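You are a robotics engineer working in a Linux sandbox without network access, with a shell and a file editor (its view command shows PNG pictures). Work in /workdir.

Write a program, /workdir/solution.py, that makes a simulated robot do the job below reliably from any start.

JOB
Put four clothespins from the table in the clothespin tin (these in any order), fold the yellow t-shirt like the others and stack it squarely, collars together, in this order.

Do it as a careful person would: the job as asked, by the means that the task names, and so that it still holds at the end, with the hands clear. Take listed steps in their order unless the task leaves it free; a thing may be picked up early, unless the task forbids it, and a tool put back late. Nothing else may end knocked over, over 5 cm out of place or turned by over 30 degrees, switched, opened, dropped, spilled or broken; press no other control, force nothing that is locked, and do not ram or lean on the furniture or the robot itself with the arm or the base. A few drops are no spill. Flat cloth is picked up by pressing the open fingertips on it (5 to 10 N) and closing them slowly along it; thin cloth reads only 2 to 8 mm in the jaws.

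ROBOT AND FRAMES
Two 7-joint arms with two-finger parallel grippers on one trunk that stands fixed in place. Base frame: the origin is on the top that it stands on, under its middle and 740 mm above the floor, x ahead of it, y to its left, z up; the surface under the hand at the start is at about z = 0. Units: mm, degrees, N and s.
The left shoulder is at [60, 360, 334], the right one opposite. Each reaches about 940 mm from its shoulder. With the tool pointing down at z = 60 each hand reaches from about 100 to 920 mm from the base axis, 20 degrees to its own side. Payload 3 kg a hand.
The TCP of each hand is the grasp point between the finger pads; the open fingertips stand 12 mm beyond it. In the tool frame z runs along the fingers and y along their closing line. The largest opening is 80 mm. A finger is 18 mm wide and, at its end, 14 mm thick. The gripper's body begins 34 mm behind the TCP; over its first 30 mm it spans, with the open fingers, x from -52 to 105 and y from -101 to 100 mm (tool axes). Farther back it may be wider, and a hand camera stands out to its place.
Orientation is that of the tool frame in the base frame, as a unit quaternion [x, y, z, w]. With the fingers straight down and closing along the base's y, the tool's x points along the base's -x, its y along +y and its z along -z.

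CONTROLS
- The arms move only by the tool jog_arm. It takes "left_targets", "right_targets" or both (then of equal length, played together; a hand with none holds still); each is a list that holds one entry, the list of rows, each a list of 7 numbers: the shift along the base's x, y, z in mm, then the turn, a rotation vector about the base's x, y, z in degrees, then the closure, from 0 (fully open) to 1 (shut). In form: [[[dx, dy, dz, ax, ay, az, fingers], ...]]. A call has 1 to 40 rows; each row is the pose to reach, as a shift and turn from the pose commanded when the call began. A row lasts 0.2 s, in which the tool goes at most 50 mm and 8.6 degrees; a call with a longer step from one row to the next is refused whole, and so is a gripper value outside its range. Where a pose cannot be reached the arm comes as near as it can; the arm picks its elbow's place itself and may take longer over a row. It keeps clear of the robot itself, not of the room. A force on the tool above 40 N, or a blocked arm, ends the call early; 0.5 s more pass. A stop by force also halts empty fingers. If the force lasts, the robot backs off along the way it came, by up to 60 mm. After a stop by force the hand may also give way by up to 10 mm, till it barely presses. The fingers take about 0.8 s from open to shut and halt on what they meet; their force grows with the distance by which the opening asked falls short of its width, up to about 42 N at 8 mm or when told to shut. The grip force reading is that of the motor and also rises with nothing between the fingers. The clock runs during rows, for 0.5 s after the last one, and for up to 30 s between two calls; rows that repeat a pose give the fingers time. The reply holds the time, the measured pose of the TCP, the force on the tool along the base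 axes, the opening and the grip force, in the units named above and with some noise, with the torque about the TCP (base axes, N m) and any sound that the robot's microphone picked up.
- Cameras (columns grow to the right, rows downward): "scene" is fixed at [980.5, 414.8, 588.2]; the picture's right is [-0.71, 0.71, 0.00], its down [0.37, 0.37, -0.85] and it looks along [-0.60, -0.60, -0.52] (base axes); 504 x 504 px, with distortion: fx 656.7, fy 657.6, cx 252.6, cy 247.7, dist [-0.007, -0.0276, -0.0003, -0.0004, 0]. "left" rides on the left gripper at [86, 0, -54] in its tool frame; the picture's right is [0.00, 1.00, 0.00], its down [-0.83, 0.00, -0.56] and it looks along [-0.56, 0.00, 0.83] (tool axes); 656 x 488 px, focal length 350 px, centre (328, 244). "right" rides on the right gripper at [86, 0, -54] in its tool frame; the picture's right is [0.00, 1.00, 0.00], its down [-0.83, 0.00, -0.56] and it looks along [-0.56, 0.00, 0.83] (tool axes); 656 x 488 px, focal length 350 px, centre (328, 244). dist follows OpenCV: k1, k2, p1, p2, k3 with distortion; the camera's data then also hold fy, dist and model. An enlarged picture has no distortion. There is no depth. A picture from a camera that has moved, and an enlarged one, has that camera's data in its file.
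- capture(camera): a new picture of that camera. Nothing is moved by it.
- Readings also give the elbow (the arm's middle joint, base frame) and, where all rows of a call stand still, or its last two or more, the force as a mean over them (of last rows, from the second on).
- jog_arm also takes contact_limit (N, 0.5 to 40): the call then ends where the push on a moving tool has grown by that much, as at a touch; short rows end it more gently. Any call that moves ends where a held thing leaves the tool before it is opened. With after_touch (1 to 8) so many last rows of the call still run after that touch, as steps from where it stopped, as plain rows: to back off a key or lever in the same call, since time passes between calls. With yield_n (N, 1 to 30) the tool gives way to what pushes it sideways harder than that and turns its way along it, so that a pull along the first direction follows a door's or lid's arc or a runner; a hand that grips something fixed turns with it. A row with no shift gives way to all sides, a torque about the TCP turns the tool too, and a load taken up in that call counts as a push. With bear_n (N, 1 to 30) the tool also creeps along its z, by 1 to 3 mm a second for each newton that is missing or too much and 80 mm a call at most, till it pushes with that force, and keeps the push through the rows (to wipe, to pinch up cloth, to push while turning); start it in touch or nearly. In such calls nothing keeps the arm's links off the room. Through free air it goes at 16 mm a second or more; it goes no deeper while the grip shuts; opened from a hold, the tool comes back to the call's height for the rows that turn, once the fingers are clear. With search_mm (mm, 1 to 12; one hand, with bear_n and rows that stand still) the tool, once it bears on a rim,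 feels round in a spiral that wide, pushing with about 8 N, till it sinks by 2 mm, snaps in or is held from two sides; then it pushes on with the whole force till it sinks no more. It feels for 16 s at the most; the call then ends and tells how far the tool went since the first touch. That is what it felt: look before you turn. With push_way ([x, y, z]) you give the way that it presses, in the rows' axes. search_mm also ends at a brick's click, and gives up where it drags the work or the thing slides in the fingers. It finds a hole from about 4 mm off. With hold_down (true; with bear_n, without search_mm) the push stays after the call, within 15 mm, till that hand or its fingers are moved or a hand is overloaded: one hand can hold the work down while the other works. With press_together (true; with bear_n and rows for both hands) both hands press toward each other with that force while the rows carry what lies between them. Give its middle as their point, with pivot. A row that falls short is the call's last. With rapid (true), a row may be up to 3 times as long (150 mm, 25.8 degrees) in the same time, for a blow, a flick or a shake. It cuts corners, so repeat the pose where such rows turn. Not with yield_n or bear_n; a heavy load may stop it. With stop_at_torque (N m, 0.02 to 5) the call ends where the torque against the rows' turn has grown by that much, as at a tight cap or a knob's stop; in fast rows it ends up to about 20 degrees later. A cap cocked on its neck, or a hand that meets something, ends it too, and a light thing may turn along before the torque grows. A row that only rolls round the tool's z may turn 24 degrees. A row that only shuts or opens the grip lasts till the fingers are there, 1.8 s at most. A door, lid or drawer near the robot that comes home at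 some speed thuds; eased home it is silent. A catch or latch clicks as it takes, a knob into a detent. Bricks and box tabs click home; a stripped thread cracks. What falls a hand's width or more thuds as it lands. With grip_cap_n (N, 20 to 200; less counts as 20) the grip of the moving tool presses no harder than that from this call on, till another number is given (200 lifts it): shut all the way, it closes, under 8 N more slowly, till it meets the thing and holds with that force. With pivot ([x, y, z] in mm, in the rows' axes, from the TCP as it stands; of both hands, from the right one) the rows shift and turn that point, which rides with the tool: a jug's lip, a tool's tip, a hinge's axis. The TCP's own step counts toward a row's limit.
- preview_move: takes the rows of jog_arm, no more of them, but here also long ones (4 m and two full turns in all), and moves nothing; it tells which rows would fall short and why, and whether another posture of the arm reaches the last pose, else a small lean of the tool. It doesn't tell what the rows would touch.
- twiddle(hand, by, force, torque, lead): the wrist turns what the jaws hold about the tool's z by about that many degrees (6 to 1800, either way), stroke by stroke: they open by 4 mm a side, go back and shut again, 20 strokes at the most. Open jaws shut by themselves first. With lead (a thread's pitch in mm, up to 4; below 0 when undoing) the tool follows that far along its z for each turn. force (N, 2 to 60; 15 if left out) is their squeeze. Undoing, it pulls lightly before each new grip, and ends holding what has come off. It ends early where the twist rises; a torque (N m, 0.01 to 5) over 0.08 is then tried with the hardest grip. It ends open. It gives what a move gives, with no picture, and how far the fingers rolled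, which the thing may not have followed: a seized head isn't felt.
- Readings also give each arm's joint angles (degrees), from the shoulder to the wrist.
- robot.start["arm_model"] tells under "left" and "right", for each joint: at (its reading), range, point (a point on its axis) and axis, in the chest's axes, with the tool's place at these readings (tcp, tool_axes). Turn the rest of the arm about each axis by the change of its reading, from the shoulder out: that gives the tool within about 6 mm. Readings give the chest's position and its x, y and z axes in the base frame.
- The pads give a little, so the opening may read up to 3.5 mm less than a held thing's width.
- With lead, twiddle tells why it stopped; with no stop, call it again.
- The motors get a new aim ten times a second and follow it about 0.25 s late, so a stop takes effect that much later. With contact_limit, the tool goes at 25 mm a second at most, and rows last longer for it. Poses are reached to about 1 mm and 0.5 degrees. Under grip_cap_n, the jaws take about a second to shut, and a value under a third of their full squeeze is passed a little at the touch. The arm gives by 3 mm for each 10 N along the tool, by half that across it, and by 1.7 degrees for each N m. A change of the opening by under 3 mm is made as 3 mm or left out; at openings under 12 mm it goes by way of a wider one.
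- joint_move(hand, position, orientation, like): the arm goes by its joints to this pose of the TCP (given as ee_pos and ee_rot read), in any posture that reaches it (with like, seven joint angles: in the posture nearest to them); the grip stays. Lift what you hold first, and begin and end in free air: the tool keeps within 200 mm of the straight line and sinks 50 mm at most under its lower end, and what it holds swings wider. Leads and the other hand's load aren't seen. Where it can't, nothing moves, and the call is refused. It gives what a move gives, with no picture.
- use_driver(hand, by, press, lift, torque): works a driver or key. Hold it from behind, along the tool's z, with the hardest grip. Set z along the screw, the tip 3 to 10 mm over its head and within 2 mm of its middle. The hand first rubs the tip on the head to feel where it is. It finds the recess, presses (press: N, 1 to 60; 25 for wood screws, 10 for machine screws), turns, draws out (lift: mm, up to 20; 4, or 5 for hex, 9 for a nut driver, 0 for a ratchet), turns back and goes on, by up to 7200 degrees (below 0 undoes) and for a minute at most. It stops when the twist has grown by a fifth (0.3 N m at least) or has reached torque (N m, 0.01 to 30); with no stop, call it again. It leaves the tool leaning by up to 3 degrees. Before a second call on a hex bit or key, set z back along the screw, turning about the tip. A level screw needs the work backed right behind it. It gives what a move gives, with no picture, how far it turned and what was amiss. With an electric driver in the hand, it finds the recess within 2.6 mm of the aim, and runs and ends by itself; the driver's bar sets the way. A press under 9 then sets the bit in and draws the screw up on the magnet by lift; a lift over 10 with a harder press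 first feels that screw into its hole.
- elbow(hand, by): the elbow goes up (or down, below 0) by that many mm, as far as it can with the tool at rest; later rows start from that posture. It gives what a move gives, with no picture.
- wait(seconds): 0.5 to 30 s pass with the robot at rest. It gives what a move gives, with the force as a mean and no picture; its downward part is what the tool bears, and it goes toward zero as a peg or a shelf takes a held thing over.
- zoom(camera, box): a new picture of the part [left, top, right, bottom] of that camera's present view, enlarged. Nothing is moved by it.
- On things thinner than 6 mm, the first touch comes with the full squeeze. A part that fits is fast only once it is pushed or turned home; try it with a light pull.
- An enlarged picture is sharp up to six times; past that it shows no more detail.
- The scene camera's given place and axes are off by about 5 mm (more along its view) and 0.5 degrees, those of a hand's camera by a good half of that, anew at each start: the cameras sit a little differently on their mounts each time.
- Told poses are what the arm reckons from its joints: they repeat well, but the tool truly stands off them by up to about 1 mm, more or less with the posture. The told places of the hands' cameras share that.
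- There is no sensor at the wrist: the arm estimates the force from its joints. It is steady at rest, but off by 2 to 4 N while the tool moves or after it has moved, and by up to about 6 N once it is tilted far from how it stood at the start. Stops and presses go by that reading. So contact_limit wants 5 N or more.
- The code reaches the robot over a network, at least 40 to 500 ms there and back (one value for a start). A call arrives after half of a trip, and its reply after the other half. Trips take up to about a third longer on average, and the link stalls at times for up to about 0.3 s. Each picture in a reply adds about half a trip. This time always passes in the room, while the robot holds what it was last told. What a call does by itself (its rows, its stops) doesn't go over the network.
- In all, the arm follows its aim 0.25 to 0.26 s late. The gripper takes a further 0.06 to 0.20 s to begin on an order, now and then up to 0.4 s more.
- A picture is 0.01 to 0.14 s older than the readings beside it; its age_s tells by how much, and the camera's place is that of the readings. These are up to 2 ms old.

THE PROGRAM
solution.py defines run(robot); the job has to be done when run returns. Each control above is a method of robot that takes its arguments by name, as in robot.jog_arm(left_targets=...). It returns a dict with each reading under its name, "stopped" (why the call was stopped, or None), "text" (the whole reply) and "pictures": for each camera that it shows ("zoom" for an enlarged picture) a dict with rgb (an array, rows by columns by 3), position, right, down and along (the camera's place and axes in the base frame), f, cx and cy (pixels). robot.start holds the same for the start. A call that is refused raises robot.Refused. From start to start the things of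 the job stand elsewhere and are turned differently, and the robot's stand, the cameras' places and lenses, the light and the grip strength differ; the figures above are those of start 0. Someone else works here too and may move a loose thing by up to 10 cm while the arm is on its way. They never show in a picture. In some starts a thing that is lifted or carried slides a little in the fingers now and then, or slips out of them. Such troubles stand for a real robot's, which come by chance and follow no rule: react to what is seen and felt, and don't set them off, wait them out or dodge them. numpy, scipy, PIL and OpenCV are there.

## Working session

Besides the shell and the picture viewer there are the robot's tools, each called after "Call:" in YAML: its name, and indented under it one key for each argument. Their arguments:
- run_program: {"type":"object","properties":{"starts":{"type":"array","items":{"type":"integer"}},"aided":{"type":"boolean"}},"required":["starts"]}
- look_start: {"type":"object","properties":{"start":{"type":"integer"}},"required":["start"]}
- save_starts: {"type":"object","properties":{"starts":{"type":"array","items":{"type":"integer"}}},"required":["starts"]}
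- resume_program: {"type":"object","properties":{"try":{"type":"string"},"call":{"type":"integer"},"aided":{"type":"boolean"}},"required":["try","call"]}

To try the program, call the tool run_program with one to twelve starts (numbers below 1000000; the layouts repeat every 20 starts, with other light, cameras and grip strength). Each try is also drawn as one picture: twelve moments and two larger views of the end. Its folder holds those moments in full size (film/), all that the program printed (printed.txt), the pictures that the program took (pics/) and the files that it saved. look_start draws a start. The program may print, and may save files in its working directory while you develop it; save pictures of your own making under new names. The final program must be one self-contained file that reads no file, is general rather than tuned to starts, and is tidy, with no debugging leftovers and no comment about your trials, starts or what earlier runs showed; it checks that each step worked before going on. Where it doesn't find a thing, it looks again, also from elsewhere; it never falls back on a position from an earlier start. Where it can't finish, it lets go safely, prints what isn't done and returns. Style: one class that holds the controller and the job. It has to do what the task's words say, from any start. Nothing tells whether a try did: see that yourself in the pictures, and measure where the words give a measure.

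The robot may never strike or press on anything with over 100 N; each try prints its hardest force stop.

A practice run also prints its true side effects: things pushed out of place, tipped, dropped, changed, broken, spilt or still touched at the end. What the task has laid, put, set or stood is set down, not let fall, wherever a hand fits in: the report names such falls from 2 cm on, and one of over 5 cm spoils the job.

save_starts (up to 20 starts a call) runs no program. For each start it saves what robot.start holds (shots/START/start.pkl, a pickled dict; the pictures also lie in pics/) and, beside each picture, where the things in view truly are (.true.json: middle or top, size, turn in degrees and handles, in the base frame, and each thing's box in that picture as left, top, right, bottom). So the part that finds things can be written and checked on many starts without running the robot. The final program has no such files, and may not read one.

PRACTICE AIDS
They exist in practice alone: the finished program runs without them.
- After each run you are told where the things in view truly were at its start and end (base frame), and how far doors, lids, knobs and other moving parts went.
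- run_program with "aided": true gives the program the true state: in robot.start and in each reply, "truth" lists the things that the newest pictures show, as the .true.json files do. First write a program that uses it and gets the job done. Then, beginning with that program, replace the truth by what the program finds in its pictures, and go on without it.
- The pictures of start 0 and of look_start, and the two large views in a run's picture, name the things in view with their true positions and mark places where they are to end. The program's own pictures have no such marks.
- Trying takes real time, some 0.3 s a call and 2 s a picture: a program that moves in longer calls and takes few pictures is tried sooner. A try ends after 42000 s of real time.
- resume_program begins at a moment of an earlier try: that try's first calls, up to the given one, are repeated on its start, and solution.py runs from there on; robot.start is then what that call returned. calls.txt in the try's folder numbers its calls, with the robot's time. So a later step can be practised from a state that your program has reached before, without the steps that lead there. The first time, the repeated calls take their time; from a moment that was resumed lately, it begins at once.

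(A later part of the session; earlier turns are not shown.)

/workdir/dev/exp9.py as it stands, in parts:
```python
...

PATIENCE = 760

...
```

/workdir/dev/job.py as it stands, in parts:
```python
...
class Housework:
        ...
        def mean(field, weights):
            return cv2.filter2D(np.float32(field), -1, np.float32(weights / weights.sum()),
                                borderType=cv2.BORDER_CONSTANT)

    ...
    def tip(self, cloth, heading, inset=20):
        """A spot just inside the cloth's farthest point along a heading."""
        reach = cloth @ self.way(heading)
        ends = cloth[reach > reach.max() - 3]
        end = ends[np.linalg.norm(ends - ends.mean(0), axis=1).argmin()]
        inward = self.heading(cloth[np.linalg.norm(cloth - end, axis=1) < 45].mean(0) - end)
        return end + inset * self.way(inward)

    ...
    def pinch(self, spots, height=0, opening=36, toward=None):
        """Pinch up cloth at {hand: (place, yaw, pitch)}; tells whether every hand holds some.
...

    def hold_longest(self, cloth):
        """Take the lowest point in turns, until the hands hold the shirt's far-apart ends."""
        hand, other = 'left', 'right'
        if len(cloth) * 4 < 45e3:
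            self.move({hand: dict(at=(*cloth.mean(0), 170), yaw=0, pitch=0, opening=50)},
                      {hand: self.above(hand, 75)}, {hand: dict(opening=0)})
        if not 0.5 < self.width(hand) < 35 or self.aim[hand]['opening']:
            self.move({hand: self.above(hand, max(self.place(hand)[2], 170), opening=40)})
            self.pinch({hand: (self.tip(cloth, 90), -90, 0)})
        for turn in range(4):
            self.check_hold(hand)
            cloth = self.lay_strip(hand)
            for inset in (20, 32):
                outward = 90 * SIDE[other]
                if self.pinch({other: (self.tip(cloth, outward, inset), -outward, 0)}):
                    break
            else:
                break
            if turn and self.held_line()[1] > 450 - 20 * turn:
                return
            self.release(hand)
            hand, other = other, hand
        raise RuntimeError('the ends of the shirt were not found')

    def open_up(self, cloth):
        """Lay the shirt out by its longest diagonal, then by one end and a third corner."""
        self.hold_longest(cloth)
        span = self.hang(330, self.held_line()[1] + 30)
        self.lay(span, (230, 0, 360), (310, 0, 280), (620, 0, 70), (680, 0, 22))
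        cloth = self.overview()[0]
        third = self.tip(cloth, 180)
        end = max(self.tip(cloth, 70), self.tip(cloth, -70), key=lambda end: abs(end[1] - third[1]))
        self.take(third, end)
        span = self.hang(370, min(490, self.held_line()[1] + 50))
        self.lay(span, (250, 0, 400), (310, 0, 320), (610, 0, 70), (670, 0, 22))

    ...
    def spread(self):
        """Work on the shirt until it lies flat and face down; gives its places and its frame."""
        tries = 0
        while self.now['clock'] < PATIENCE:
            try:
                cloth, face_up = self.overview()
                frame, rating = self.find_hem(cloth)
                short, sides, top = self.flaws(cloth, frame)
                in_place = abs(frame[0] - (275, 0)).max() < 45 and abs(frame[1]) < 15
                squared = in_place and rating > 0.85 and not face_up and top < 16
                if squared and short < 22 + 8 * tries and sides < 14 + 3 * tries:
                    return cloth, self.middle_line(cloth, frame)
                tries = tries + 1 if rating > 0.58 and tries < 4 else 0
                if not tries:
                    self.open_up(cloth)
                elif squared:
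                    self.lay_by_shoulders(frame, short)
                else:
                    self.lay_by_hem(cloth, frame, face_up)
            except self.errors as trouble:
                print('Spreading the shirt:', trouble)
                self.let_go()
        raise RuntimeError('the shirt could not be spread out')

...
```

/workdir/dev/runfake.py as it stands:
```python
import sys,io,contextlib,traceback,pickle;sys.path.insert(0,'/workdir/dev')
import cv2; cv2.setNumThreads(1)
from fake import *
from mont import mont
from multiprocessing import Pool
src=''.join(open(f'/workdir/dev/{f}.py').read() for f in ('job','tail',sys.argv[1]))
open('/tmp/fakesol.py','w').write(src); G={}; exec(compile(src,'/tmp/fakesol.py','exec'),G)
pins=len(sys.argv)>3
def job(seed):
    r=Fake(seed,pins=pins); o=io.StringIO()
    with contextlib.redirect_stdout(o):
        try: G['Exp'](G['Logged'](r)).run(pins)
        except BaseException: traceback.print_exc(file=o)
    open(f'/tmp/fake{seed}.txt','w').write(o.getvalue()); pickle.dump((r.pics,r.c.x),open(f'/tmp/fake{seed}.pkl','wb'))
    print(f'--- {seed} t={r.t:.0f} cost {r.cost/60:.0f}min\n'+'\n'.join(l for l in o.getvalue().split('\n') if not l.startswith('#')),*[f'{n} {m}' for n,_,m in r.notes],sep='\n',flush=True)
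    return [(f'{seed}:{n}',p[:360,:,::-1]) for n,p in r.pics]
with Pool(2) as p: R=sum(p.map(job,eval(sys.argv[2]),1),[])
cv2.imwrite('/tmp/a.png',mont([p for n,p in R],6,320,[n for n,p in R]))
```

```bash
cat /tmp/bash_jobs.1000/496c461c0f0c/rc; cat /tmp/bash_jobs.1000/496c461c0f0c/stdout | tail -150; cat /tmp/bash_jobs.1000/496c461c0f0c/stderr; ps aux | grep runfake | head
```

```text
0
--- 0 t=111 cost 13min
PIN 8 [ 654. -132.] 15 0.0 True
PIN 19 [ 638. -238.] -5 28.0 True
PIN 30 [ 636. -194.] 3 0.0 True
PIN 54 [ 468. -126.] 99 0.0 True
END 110.9

55 slack right -4 [ 358. -337.  125.] {'j6': 21, 'j7': 4, 'd': 211}
62 slack right -4 [ 358. -386.  125.] {'j6': 21, 'j7': -5, 'd': 211}
--- 8 t=113 cost 13min
PIN 8 [ 650. -222.] -5 0.0 True
PIN 19 [576. -94.] -17 0.0 True
PIN 30 [ 622. -160.] 3 0.0 True
PIN 54 [ 520. -226.] 91 0.0 True
END 112.5

18 tin right [470. -88.  52.]
19 tin right [470. -88.  52.]
55 slack right -4 [ 358. -337.  125.] {'j6': 21, 'j7': 4, 'd': 211}
62 slack right -4 [ 358. -386.  125.] {'j6': 21, 'j7': -5, 'd': 211}
--- 1 t=812 cost 183min
HEM 62 (array([551., 242.]), np.float64(-90.0)) -0.06 [ 252.  172. 1167.] area 34028
HEM 96 (array([378.,  25.]), np.float64(-4.0)) 0.78 [94. 70. 25.] area 97600
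HEM 115 (array([274.,   2.]), np.float64(2.0)) 0.99 [68. 16. 10.] area 107128
HEM 123 (array([310.,   3.]), np.float64(-2.0)) 0.78 [39. 43. 21.] area 118344
HEM 132 (array([270.,  11.]), np.float64(-2.0)) 0.83 [48. 35. 14.] area 118116
HEM 141 (array([268.,  18.]), np.float64(-4.0)) 0.84 [41. 37. 15.] area 118880
HEM 179 (array([384.,  -7.]), np.float64(-2.0)) 0.78 [119.  35.  30.] area 95408
HEM 188 (array([254.,   5.]), np.float64(0.0)) 0.84 [ 7. 28. 12.] area 122976
HEM 197 (array([259.,   8.]), np.float64(0.0)) 0.88 [10. 29. 11.] area 127028
HEM 205 (array([279.,  -6.]), np.float64(0.0)) 0.88 [24. 29. 15.] area 127764
HEM 213 (array([291.,  -3.]), np.float64(0.0)) 0.9 [35. 30. 20.] area 124972
HEM 246 (array([374.,  25.]), np.float64(-4.0)) 0.9 [104.  30.  24.] area 97340
HEM 255 (array([268.,   9.]), np.float64(-2.0)) 0.89 [20. 25. 25.] area 121952
HEM 264 (array([271.,  16.]), np.float64(-2.0)) 0.93 [16. 38. 28.] area 126932
HEM 273 (array([271.,   8.]), np.float64(0.0)) 0.93 [17. 29. 26.] area 127200
HEM 282 (array([270.,   8.]), np.float64(0.0)) 0.94 [18. 29. 24.] area 127296
Not done: folding and stacking the shirt (the shirt could not be spread out).
END 811.9

7 tin right [ 402. -232.   52.]
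8 tin right [ 402. -232.   52.]
101 gap 18 [348. -87. 380.] [ 612. -133.  380.]
315 slack right -4 [ 358. -388.  125.] {'j6': 21, 'j7': -5, 'd': 211}
--- 0 t=804 cost 184min
HEM 64 (array([605., 171.]), np.float64(-138.0)) -0.15 [ 263.  164. 1162.] area 30680
HEM 93 (array([ 533., -179.]), np.float64(90.0)) 0.42 [219. 138. 164.] area 59684
HEM 121 (array([ 549., -193.]), np.float64(96.0)) 0.42 [218. 133. 137.] area 60588
HEM 154 (array([562., 227.]), np.float64(-94.0)) 0.34 [108.  50. 109.] area 95728
HEM 187 (array([ 545., -182.]), np.float64(89.0)) 0.52 [184.  99. 133.] area 66916
HEM 215 (array([365.,   2.]), np.float64(-2.0)) 0.73 [96. 82. 22.] area 98160
HEM 234 (array([268.,   5.]), np.float64(-2.0)) 0.93 [40. 29.  7.] area 114020
HEM 242 (array([295.,  -6.]), np.float64(-3.0)) 0.71 [37. 36. 25.] area 120360
HEM 251 (array([266.,  25.]), np.float64(0.0)) 0.75 [26. 40. 20.] area 123152
HEM 260 (array([263.,   4.]), np.float64(5.0)) 0.75 [13. 39.  4.] area 123500
HEM 293 (array([ 559., -177.]), np.float64(93.0)) 0.75 [25. 69.  9.] area 119980
Not done: folding and stacking the shirt (the shirt could not be spread out).
END 804.0

55 slack right -4 [ 358. -337.  125.] {'j6': 21, 'j7': 4, 'd': 211}
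220 gap 14 [351. -87. 380.] [ 609. -133.  380.]
295 gap -2 [ 697. -153.   85.] [ 465. -114.   85.]
296 gap -1 [ 697. -153.   15.] [ 465. -114.   27.]
296 slack left -1 [ 697. -153.   15.] {'j6': 47, 'j7': -145, 'd': 706}
296 gap -1 [ 697. -153.   15.] [ 465. -114.   27.]
296 slack left -1 [ 697. -153.   15.] {'j6': 47, 'j7': -145, 'd': 706}
296 gap -5 [ 696. -155.   15.] [ 465. -111.   27.]
296 slack left -2 [ 696. -155.   15.] {'j6': 47, 'j7': -145, 'd': 707}
296 gap -1 [ 697. -153.   15.] [ 465. -114.   27.]
296 slack left -1 [ 697. -153.   15.] {'j6': 47, 'j7': -145, 'd': 706}
296 gap -5 [ 696. -155.   15.] [ 465. -111.   27.]
296 slack left -2 [ 696. -155.   15.] {'j6': 47, 'j7': -145, 'd': 707}
296 gap -1 [ 697. -153.   15.] [ 465. -114.   27.]
296 slack left -1 [ 697. -153.   15.] {'j6': 47, 'j7': -145, 'd': 706}
296 gap -5 [ 696. -155.   15.] [ 465. -111.   27.]
296 slack left -2 [ 696. -155.   15.] {'j6': 47, 'j7': -145, 'd': 707}
296 gap -1 [ 697. -153.   15.] [ 465. -114.   27.]
296 slack left -1 [ 697. -153.   15.] {'j6': 47, 'j7': -145, 'd': 706}
296 gap -5 [ 696. -155.   15.] [ 465. -111.   27.]
296 slack left -2 [ 696. -155.   15.] {'j6': 47, 'j7': -145, 'd': 707}
297 gap -5 [ 696. -155.   60.] [ 465. -111.   60.]
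299 gap 12 [353. -88. 380.] [ 607. -132.  380.]
305 gap 29 [630.   7.  85.] [368.  67.  85.]
313 slack right -4 [ 358. -386.  125.] {'j6': 21, 'j7': -5, 'd': 211}
--- 3 t=801 cost 180min
HEM 62 (array([405.,  88.]), np.float64(66.0)) -0.11 [ 240.  148. 1183.] area 33488
HEM 91 (array([374.,  -2.]), np.float64(-2.0)) 1.1 [107.   6.  24.] area 103960
HEM 100 (array([278.,  -4.]), np.float64(0.0)) 1.13 [8. 3. 7.] area 132436
MIDDLE [278.  -3.] -0.2
The shirt does not lie as it should; folding it anew.
HEM 117 (array([275., -81.]), np.float64(-3.0)) 0.31 [  66.  121. 1342.] area 79324
HEM 150 (array([366.,  -7.]), np.float64(0.0)) 1.1 [110.   8.  27.] area 100240
HEM 159 (array([275.,   2.]), np.float64(0.0)) 1.1 [6. 9. 6.] area 131520
MIDDLE [275.   3.] -0.1
The shirt does not lie as it should; folding it anew.
HEM 169 (array([272.,   1.]), np.float64(0.0)) 0.37 [   6.   90. 1403.] area 92396
Spreading the shirt: the ends of the shirt were not found
HEM 198 (array([602.,  81.]), np.float64(-116.0)) 0.4 [123.  80. 119.] area 76824
HEM 236 (array([363.,  -5.]), np.float64(-2.0)) 0.9 [91. 35. 27.] area 101688
HEM 245 (array([273.,  16.]), np.float64(0.0)) 0.86 [ 9. 31.  6.] area 121268
HEM 253 (array([274.,   4.]), np.float64(0.0)) 0.9 [16. 37. 17.] area 120304
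HEM 262 (array([276.,  14.]), np.float64(0.0)) 0.89 [16. 25. 15.] area 119412
HEM 270 (array([275., -13.]), np.float64(3.0)) 0.99 [16. 13. 20.] area 121684
HEM 298 (array([ 584., -191.]), np.float64(95.0)) 1.03 [27. 15. 21.] area 119544
Not done: folding and stacking the shirt (the shirt could not be spread out).
END 801.4

300 slack left -10 [ 707. -160.   85.] {'j6': 59, 'j7': -131, 'd': 715}
301 slack left -18 [ 707. -160.   18.] {'j6': 60, 'j7': -131, 'd': 723}
302 slack left -14 [ 707. -163.   60.] {'j6': 62, 'j7': -131, 'd': 719}
304 gap 17 [349. -87. 380.] [ 611. -133.  380.]
318 slack right -4 [ 358. -388.  125.] {'j6': 21, 'j7': -5, 'd': 211}
--- 2 t=817 cost 207min
HEM 62 (array([390., 197.]), np.float64(-61.0)) -0.14 [ 264.  207. 1159.] area 29960
HEM 91 (array([363.,  -2.]), np.float64(-4.0)) 1.02 [94. 17. 33.] area 106776
HEM 100 (array([269.,  -5.]), np.float64(0.0)) 1.04 [ 8. 14. 12.] area 133956
MIDDLE [269.  -3.] -3.1
The shirt does not lie as it should; folding it anew.
HEM 117 (array([267., -18.]), np.float64(2.0)) 0.35 [  10.   85. 1399.] area 90604
HEM 150 (array([387.,  30.]), np.float64(-8.0)) 0.51 [124. 106.  44.] area 84920
Spreading the shirt: the ends of the shirt were not found
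HEM 179 (array([ 464., -179.]), np.float64(32.0)) 0.31 [198.  78.  42.] area 63824
Spreading the shirt: the ends of the shirt were not found
HEM 208 (array([ 462., -229.]), np.float64(45.0)) 0.28 [166. 126.  79.] area 66608
Spreading the shirt: the ends of the shirt were not found
HEM 237 (array([ 652., -208.]), np.float64(146.0)) 0.4 [180.  79.  51.] area 62508
Spreading the shirt: the ends of the shirt were not found
HEM 266 (array([ 683., -202.]), np.float64(146.0)) 0.25 [173. 131.  61.] area 61564
Spreading the shirt: the ends of the shirt were not found
HEM 295 (array([ 679., -178.]), np.float64(153.0)) 0.43 [176.  60.  67.] area 66336
Spreading the shirt: the ends of the shirt were not found
Not done: folding and stacking the shirt (the shirt could not be spread out).
END 817.2

7 tin right [ 420. -166.   52.]
8 tin right [ 420. -166.   52.]
104 gap 29 [570. -48.  72.] [293.  25.  72.]
105 gap 29 [563.   7. 125.] [311.   4. 125.]
324 slack right -4 [ 358. -388.  125.] {'j6': 21, 'j7': -5, 'd': 211}
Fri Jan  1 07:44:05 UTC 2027

real	15m59.434s
user	28m12.108s
sys	0m1.248s
agent    10107  0.0  0.0   4320  2648 ?        S    09:14   0:00 grep runfake
```

```bash
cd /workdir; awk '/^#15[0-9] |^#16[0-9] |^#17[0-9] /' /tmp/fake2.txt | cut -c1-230
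```

```text
#150 overview capture real0 own [[408, -108, 25], [456, 17, 51], [652, 227, 1], [669, -222, 29]] neck [579.0, 4.0, 7.0] open 0 {}
#151 hold_longest jog_arm real0 t=332.2 1r  L[537.  70. 506.] w40.0 F[0 0 0] j[0 0 0 0 0 0 0]  
#152 pinch jog_arm real0 t=335.7 14r  L[654. 205.  20.] w36.0 F[0 0 0] j[0 0 0 0 0 0 0]  
#153 pinch jog_arm real1 t=338.9 8r {'bear_n': 8} L[656. 205.  20.] w2.5 F[0 0 0] j[0 0 0 0 0 0 0]  
#154 lay_strip jog_arm real6 t=346.2 33r  L[560. 280.  26.] w2.5 F[0 0 0] j[0 0 0 0 0 0 0] R[ 560. -220.  400.] w34.0 F[0 0 0] j[0 0 0 0 0 0 0]  
#155 lay_strip capture real0 own [[554, -129, 14], [509, 20, 1], [556, 301, 2], [492, -136, 16]] neck [448.0, 104.0, 1.0] open 0 {}
#156 pinch jog_arm real3 t=349.3 10r  R[ 543. -118.   20.] w36.0 F[0 0 0] j[0 0 0 0 0 0 0]  
#157 pinch jog_arm real3 t=352.5 8r {'bear_n': 8} R[ 540. -118.   21.] w2.5 F[0 0 0] j[0 0 0 0 0 0 0]  
#158 release jog_arm real2 t=354.5 4r  L[560. 280. 111.] w34.0 F[0 0 0] j[0 0 0 0 0 0 0]  
#159 lay_strip jog_arm real8 t=361.6 32r  L[560. 220. 400.] w34.0 F[0 0 0] j[0 0 0 0 0 0 0] R[ 560. -280.   26.] w2.5 F[0 0 0] j[0 0 0 0 0 0 0]  
#160 lay_strip capture real1 own [[574, -290, 17], [535, -119, 1], [597, 86, 4], [516, -298, 15]] neck [467.0, -63.0, 1.0] open 0 {}
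#161 pinch jog_arm real3 t=364.7 10r  L[573.  87.  20.] w36.0 F[0 0 0] j[0 0 0 0 0 0 0]  
#162 pinch jog_arm real3 t=367.9 8r {'bear_n': 8} L[575.  87.  22.] w2.5 F[0 0 0] j[0 0 0 0 0 0 0]  
#163 release jog_arm real3 t=369.9 4r  R[ 560. -280.  111.] w34.0 F[0 0 0] j[0 0 0 0 0 0 0]  
#164 lay_strip jog_arm real9 t=377.0 32r  L[560. 280.  26.] w2.5 F[0 0 0] j[0 0 0 0 0 0 0] R[ 560. -220.  400.] w34.0 F[0 0 0] j[0 0 0 0 0 0 0]  
#165 lay_strip capture real1 own [[556, -108, 5], [492, 19, 1], [583, 279, 8], [534, -107, 43]] neck [468.0, 112.0, 1.0] open 0 {}
#166 pinch jog_arm real5 t=380.1 10r  R[559. -98.  20.] w36.0 F[0 0 0] j[0 0 0 0 0 0 0]  
#167 pinch jog_arm real4 t=383.3 8r {'bear_n': 8} R[557. -98.  24.] w2.5 F[0 0 0] j[0 0 0 0 0 0 0]  
#168 release jog_arm real2 t=385.3 4r  L[560. 280. 111.] w34.0 F[0 0 0] j[0 0 0 0 0 0 0]  
#169 lay_strip jog_arm real5 t=392.4 32r  L[560. 220. 400.] w34.0 F[0 0 0] j[0 0 0 0 0 0 0] R[ 560. -280.   26.] w2.5 F[0 0 0] j[0 0 0 0 0 0 0]  
#170 lay_strip capture real0 own [[557, -290, 5], [425, -94, 7], [603, 93, 24], [537, -288, 45]] neck [476.0, -61.0, 27.0] open 0 {}
#171 pinch jog_arm real3 t=395.5 10r  L[581.  89.  20.] w36.0 F[0 0 0] j[0 0 0 0 0 0 0]  
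#172 pinch jog_arm real4 t=398.7 8r {'bear_n': 8} L[583.  89.  20.] w2.5 F[0 0 0] j[0 0 0 0 0 0 0]  
#173 release jog_arm real2 t=400.7 4r  R[ 560. -280.  111.] w34.0 F[0 0 0] j[0 0 0 0 0 0 0]  
#174 let_go jog_arm real1 t=401.6 1r {'contact_limit': 12} L[583.  89.  22.] w2.5 F[0 0 0] j[0 0 0 0 0 0 0]  
#175 let_go jog_arm real1 t=403.2 2r  L[583.  89.  26.] w24.000000000000004 F[0 0 0] j[0 0 0 0 0 0 0]  
#176 let_go jog_arm real0 t=404.5 3r  L[583.  89. 130.] w24.000000000000004 F[0 0 0] j[0 0 0 0 0 0 0] R[ 560. -280.  130.] w34.0 F[0 0 0] j[0 0 0 0 0 0 0]  
#177 withdraw jog_arm real0 t=406.8 8r  L[480. 380. 270.] w24.000000000000004 F[0 0 0] j[0 0 0 0 0 0 0] R[ 480. -380.  270.] w34.0 F[0 0 0] j[0 0 0 0 0 0 0]  
#178 overview jog_arm real0 t=409.3 9r  L[537.  70. 506.] w24.000000000000004 F[0 0 0] j[0 0 0 0 0 0 0]  
#179 overview capture real0 own [[559, -276, 5], [424, -93, 5], [602, 96, 25], [535, -283, 30]] neck [478.0, -61.0, 28.0] open 0 {}
```

```bash
cd /workdir; python3 - <<'EOF'
s=open('dev/job.py').read()
def rep(a,b):
    global s
    assert s.count(a)==1,a
    s=s.replace(a,b)
rep('''    def hold_longest(self, cloth):
        """Take the lowest point in turns, until the hands hold the shirt's far-apart ends."""
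''','''    def hold_longest(self, cloth, by_middle):
        """Take the lowest point in turns, until the hands hold the shirt's far-apart ends."""
''')
rep('''            self.pinch({hand: (self.tip(cloth, 90), -90, 0)})
''','''            middle = cloth[np.linalg.norm(cloth - cloth.mean(0), axis=1).argmin()]
            self.pinch({hand: (middle if by_middle else self.tip(cloth, 90), -90, 0)})
''')
rep('''    def open_up(self, cloth):''','''    def open_up(self, cloth, by_middle):''')
rep('''        self.hold_longest(cloth)
''','''        self.hold_longest(cloth, by_middle)
''')
rep('''        tries = 0
        while self.now''','''        tries = mishaps = 0
        while self.now''')
rep('''                    self.open_up(cloth)
''','''                    self.open_up(cloth, by_middle=mishaps % 2)
''')
rep('''                print('Spreading the shirt:', trouble)
''','''                print('Spreading the shirt:', trouble)
                mishaps += 1
''')
open('dev/job.py','w').write(s)
EOF
cat > dev/exp14.py <<'EOF'
EOF
cp dev/exp9.py dev/exp14.py; sed -i 's/^PATIENCE = 760/PATIENCE = 110/' dev/exp14.py
export OMP_NUM_THREADS=1; timeout 200 python3 dev/runfake.py exp14 "[2,3]" | cut -c1-160; cat dev/job.py dev/tail.py dev/exp9.py > solution.py; python3 -m py_compile solution.py
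```

```text
--- 3 t=133 cost 29min
SHIRT 3 t 4.8 up True rect [489. 147.] 167 [213. 198.] 0.79
HEM 3 (array([405.,  88.]), np.float64(66.0)) -0.11 [ 240.  148. 1178.] area 33496
SHIRT 9 t 24.1 up False rect [550.  86.] 180 [208. 212.] 0.57
SHIRT 14 t 39.3 up True rect [568.  -9.] 172 [203. 376.] 0.74
SHIRT 23 t 60.9 up True rect [560.   5.] 178 [284. 468.] 0.66
SHIRT 32 t 85.3 up False rect [522.  -0.] 181 [318. 456.] 0.7
HEM 32 (array([365.,  -4.]), np.float64(0.0)) 1.07 [110.  13.  21.] area 101576
SHIRT 41 t 108.9 up False rect [487.   7.] 179 [420. 444.] 0.72
HEM 41 (array([277.,   2.]), np.float64(0.0)) 1.08 [ 5. 13.  6.] area 133516
MIDDLE [277.  -1.] 0.5
REACH left 92 [147. 149. 153. 156. 156. 158. 158. 158. 156. 155. 155. 195. 207. 223. 225. 203. 178. 160.]
SHIRT 48 t 127.3 up False rect [485. -70.] 180 [418. 292.] 0.77
The shirt does not lie as it should; folding it anew.
Not done: folding and stacking the shirt (the shirt could not be spread out).
END 133.0

45 gap 25 [577.  -4. 111.] [299.  49. 111.]
--- 2 t=169 cost 35min
SHIRT 3 t 4.8 up True rect [481. 136.] 202 [208. 203.] 0.71
HEM 3 (array([390., 197.]), np.float64(-61.0)) -0.14 [ 264.  207. 1159.] area 29944
SHIRT 9 t 24.1 up False rect [565.  73.] 180 [242. 238.] 0.76
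SHIRT 14 t 39.5 up True rect [561. -10.] 190 [194. 379.] 0.82
SHIRT 23 t 60.9 up True rect [563.  12.] 178 [274. 461.] 0.65
SHIRT 32 t 84.9 up False rect [524.  39.] 175 [347. 461.] 0.69
HEM 32 (array([366.,   9.]), np.float64(4.0)) 1.06 [90.  7. 42.] area 109716
SHIRT 41 t 108.3 up False rect [479. -15.] 180 [418. 438.] 0.73
HEM 41 (array([268.,  -2.]), np.float64(0.0)) 1.09 [6. 9. 9.] area 133612
MIDDLE [268.   2.] -2.2
REACH left 92 [152. 153. 153. 152. 153. 152. 152. 151. 152. 151. 152. 194. 205. 214. 215. 215. 186. 151.]
SHIRT 48 t 126.3 up False rect [474. -80.] 178 [419. 297.] 0.78
REACH right 110 [70. 71. 71. 72. 73. 74. 72. 73. 74. 73. 74. 74. 75. 74. 75. 73. 74. 75.]
SHIRT 55 t 143.9 up False rect [475. -23.] 178 [418. 182.] 0.93
SHIRT 62 t 163.7 up True rect [285. -26.] 180 [250. 232.] 0.86
NEAT False
The shirt does not lie as it should; folding it anew.
Not done: folding and stacking the shirt (the shirt could not be spread out).
END 169.2
```

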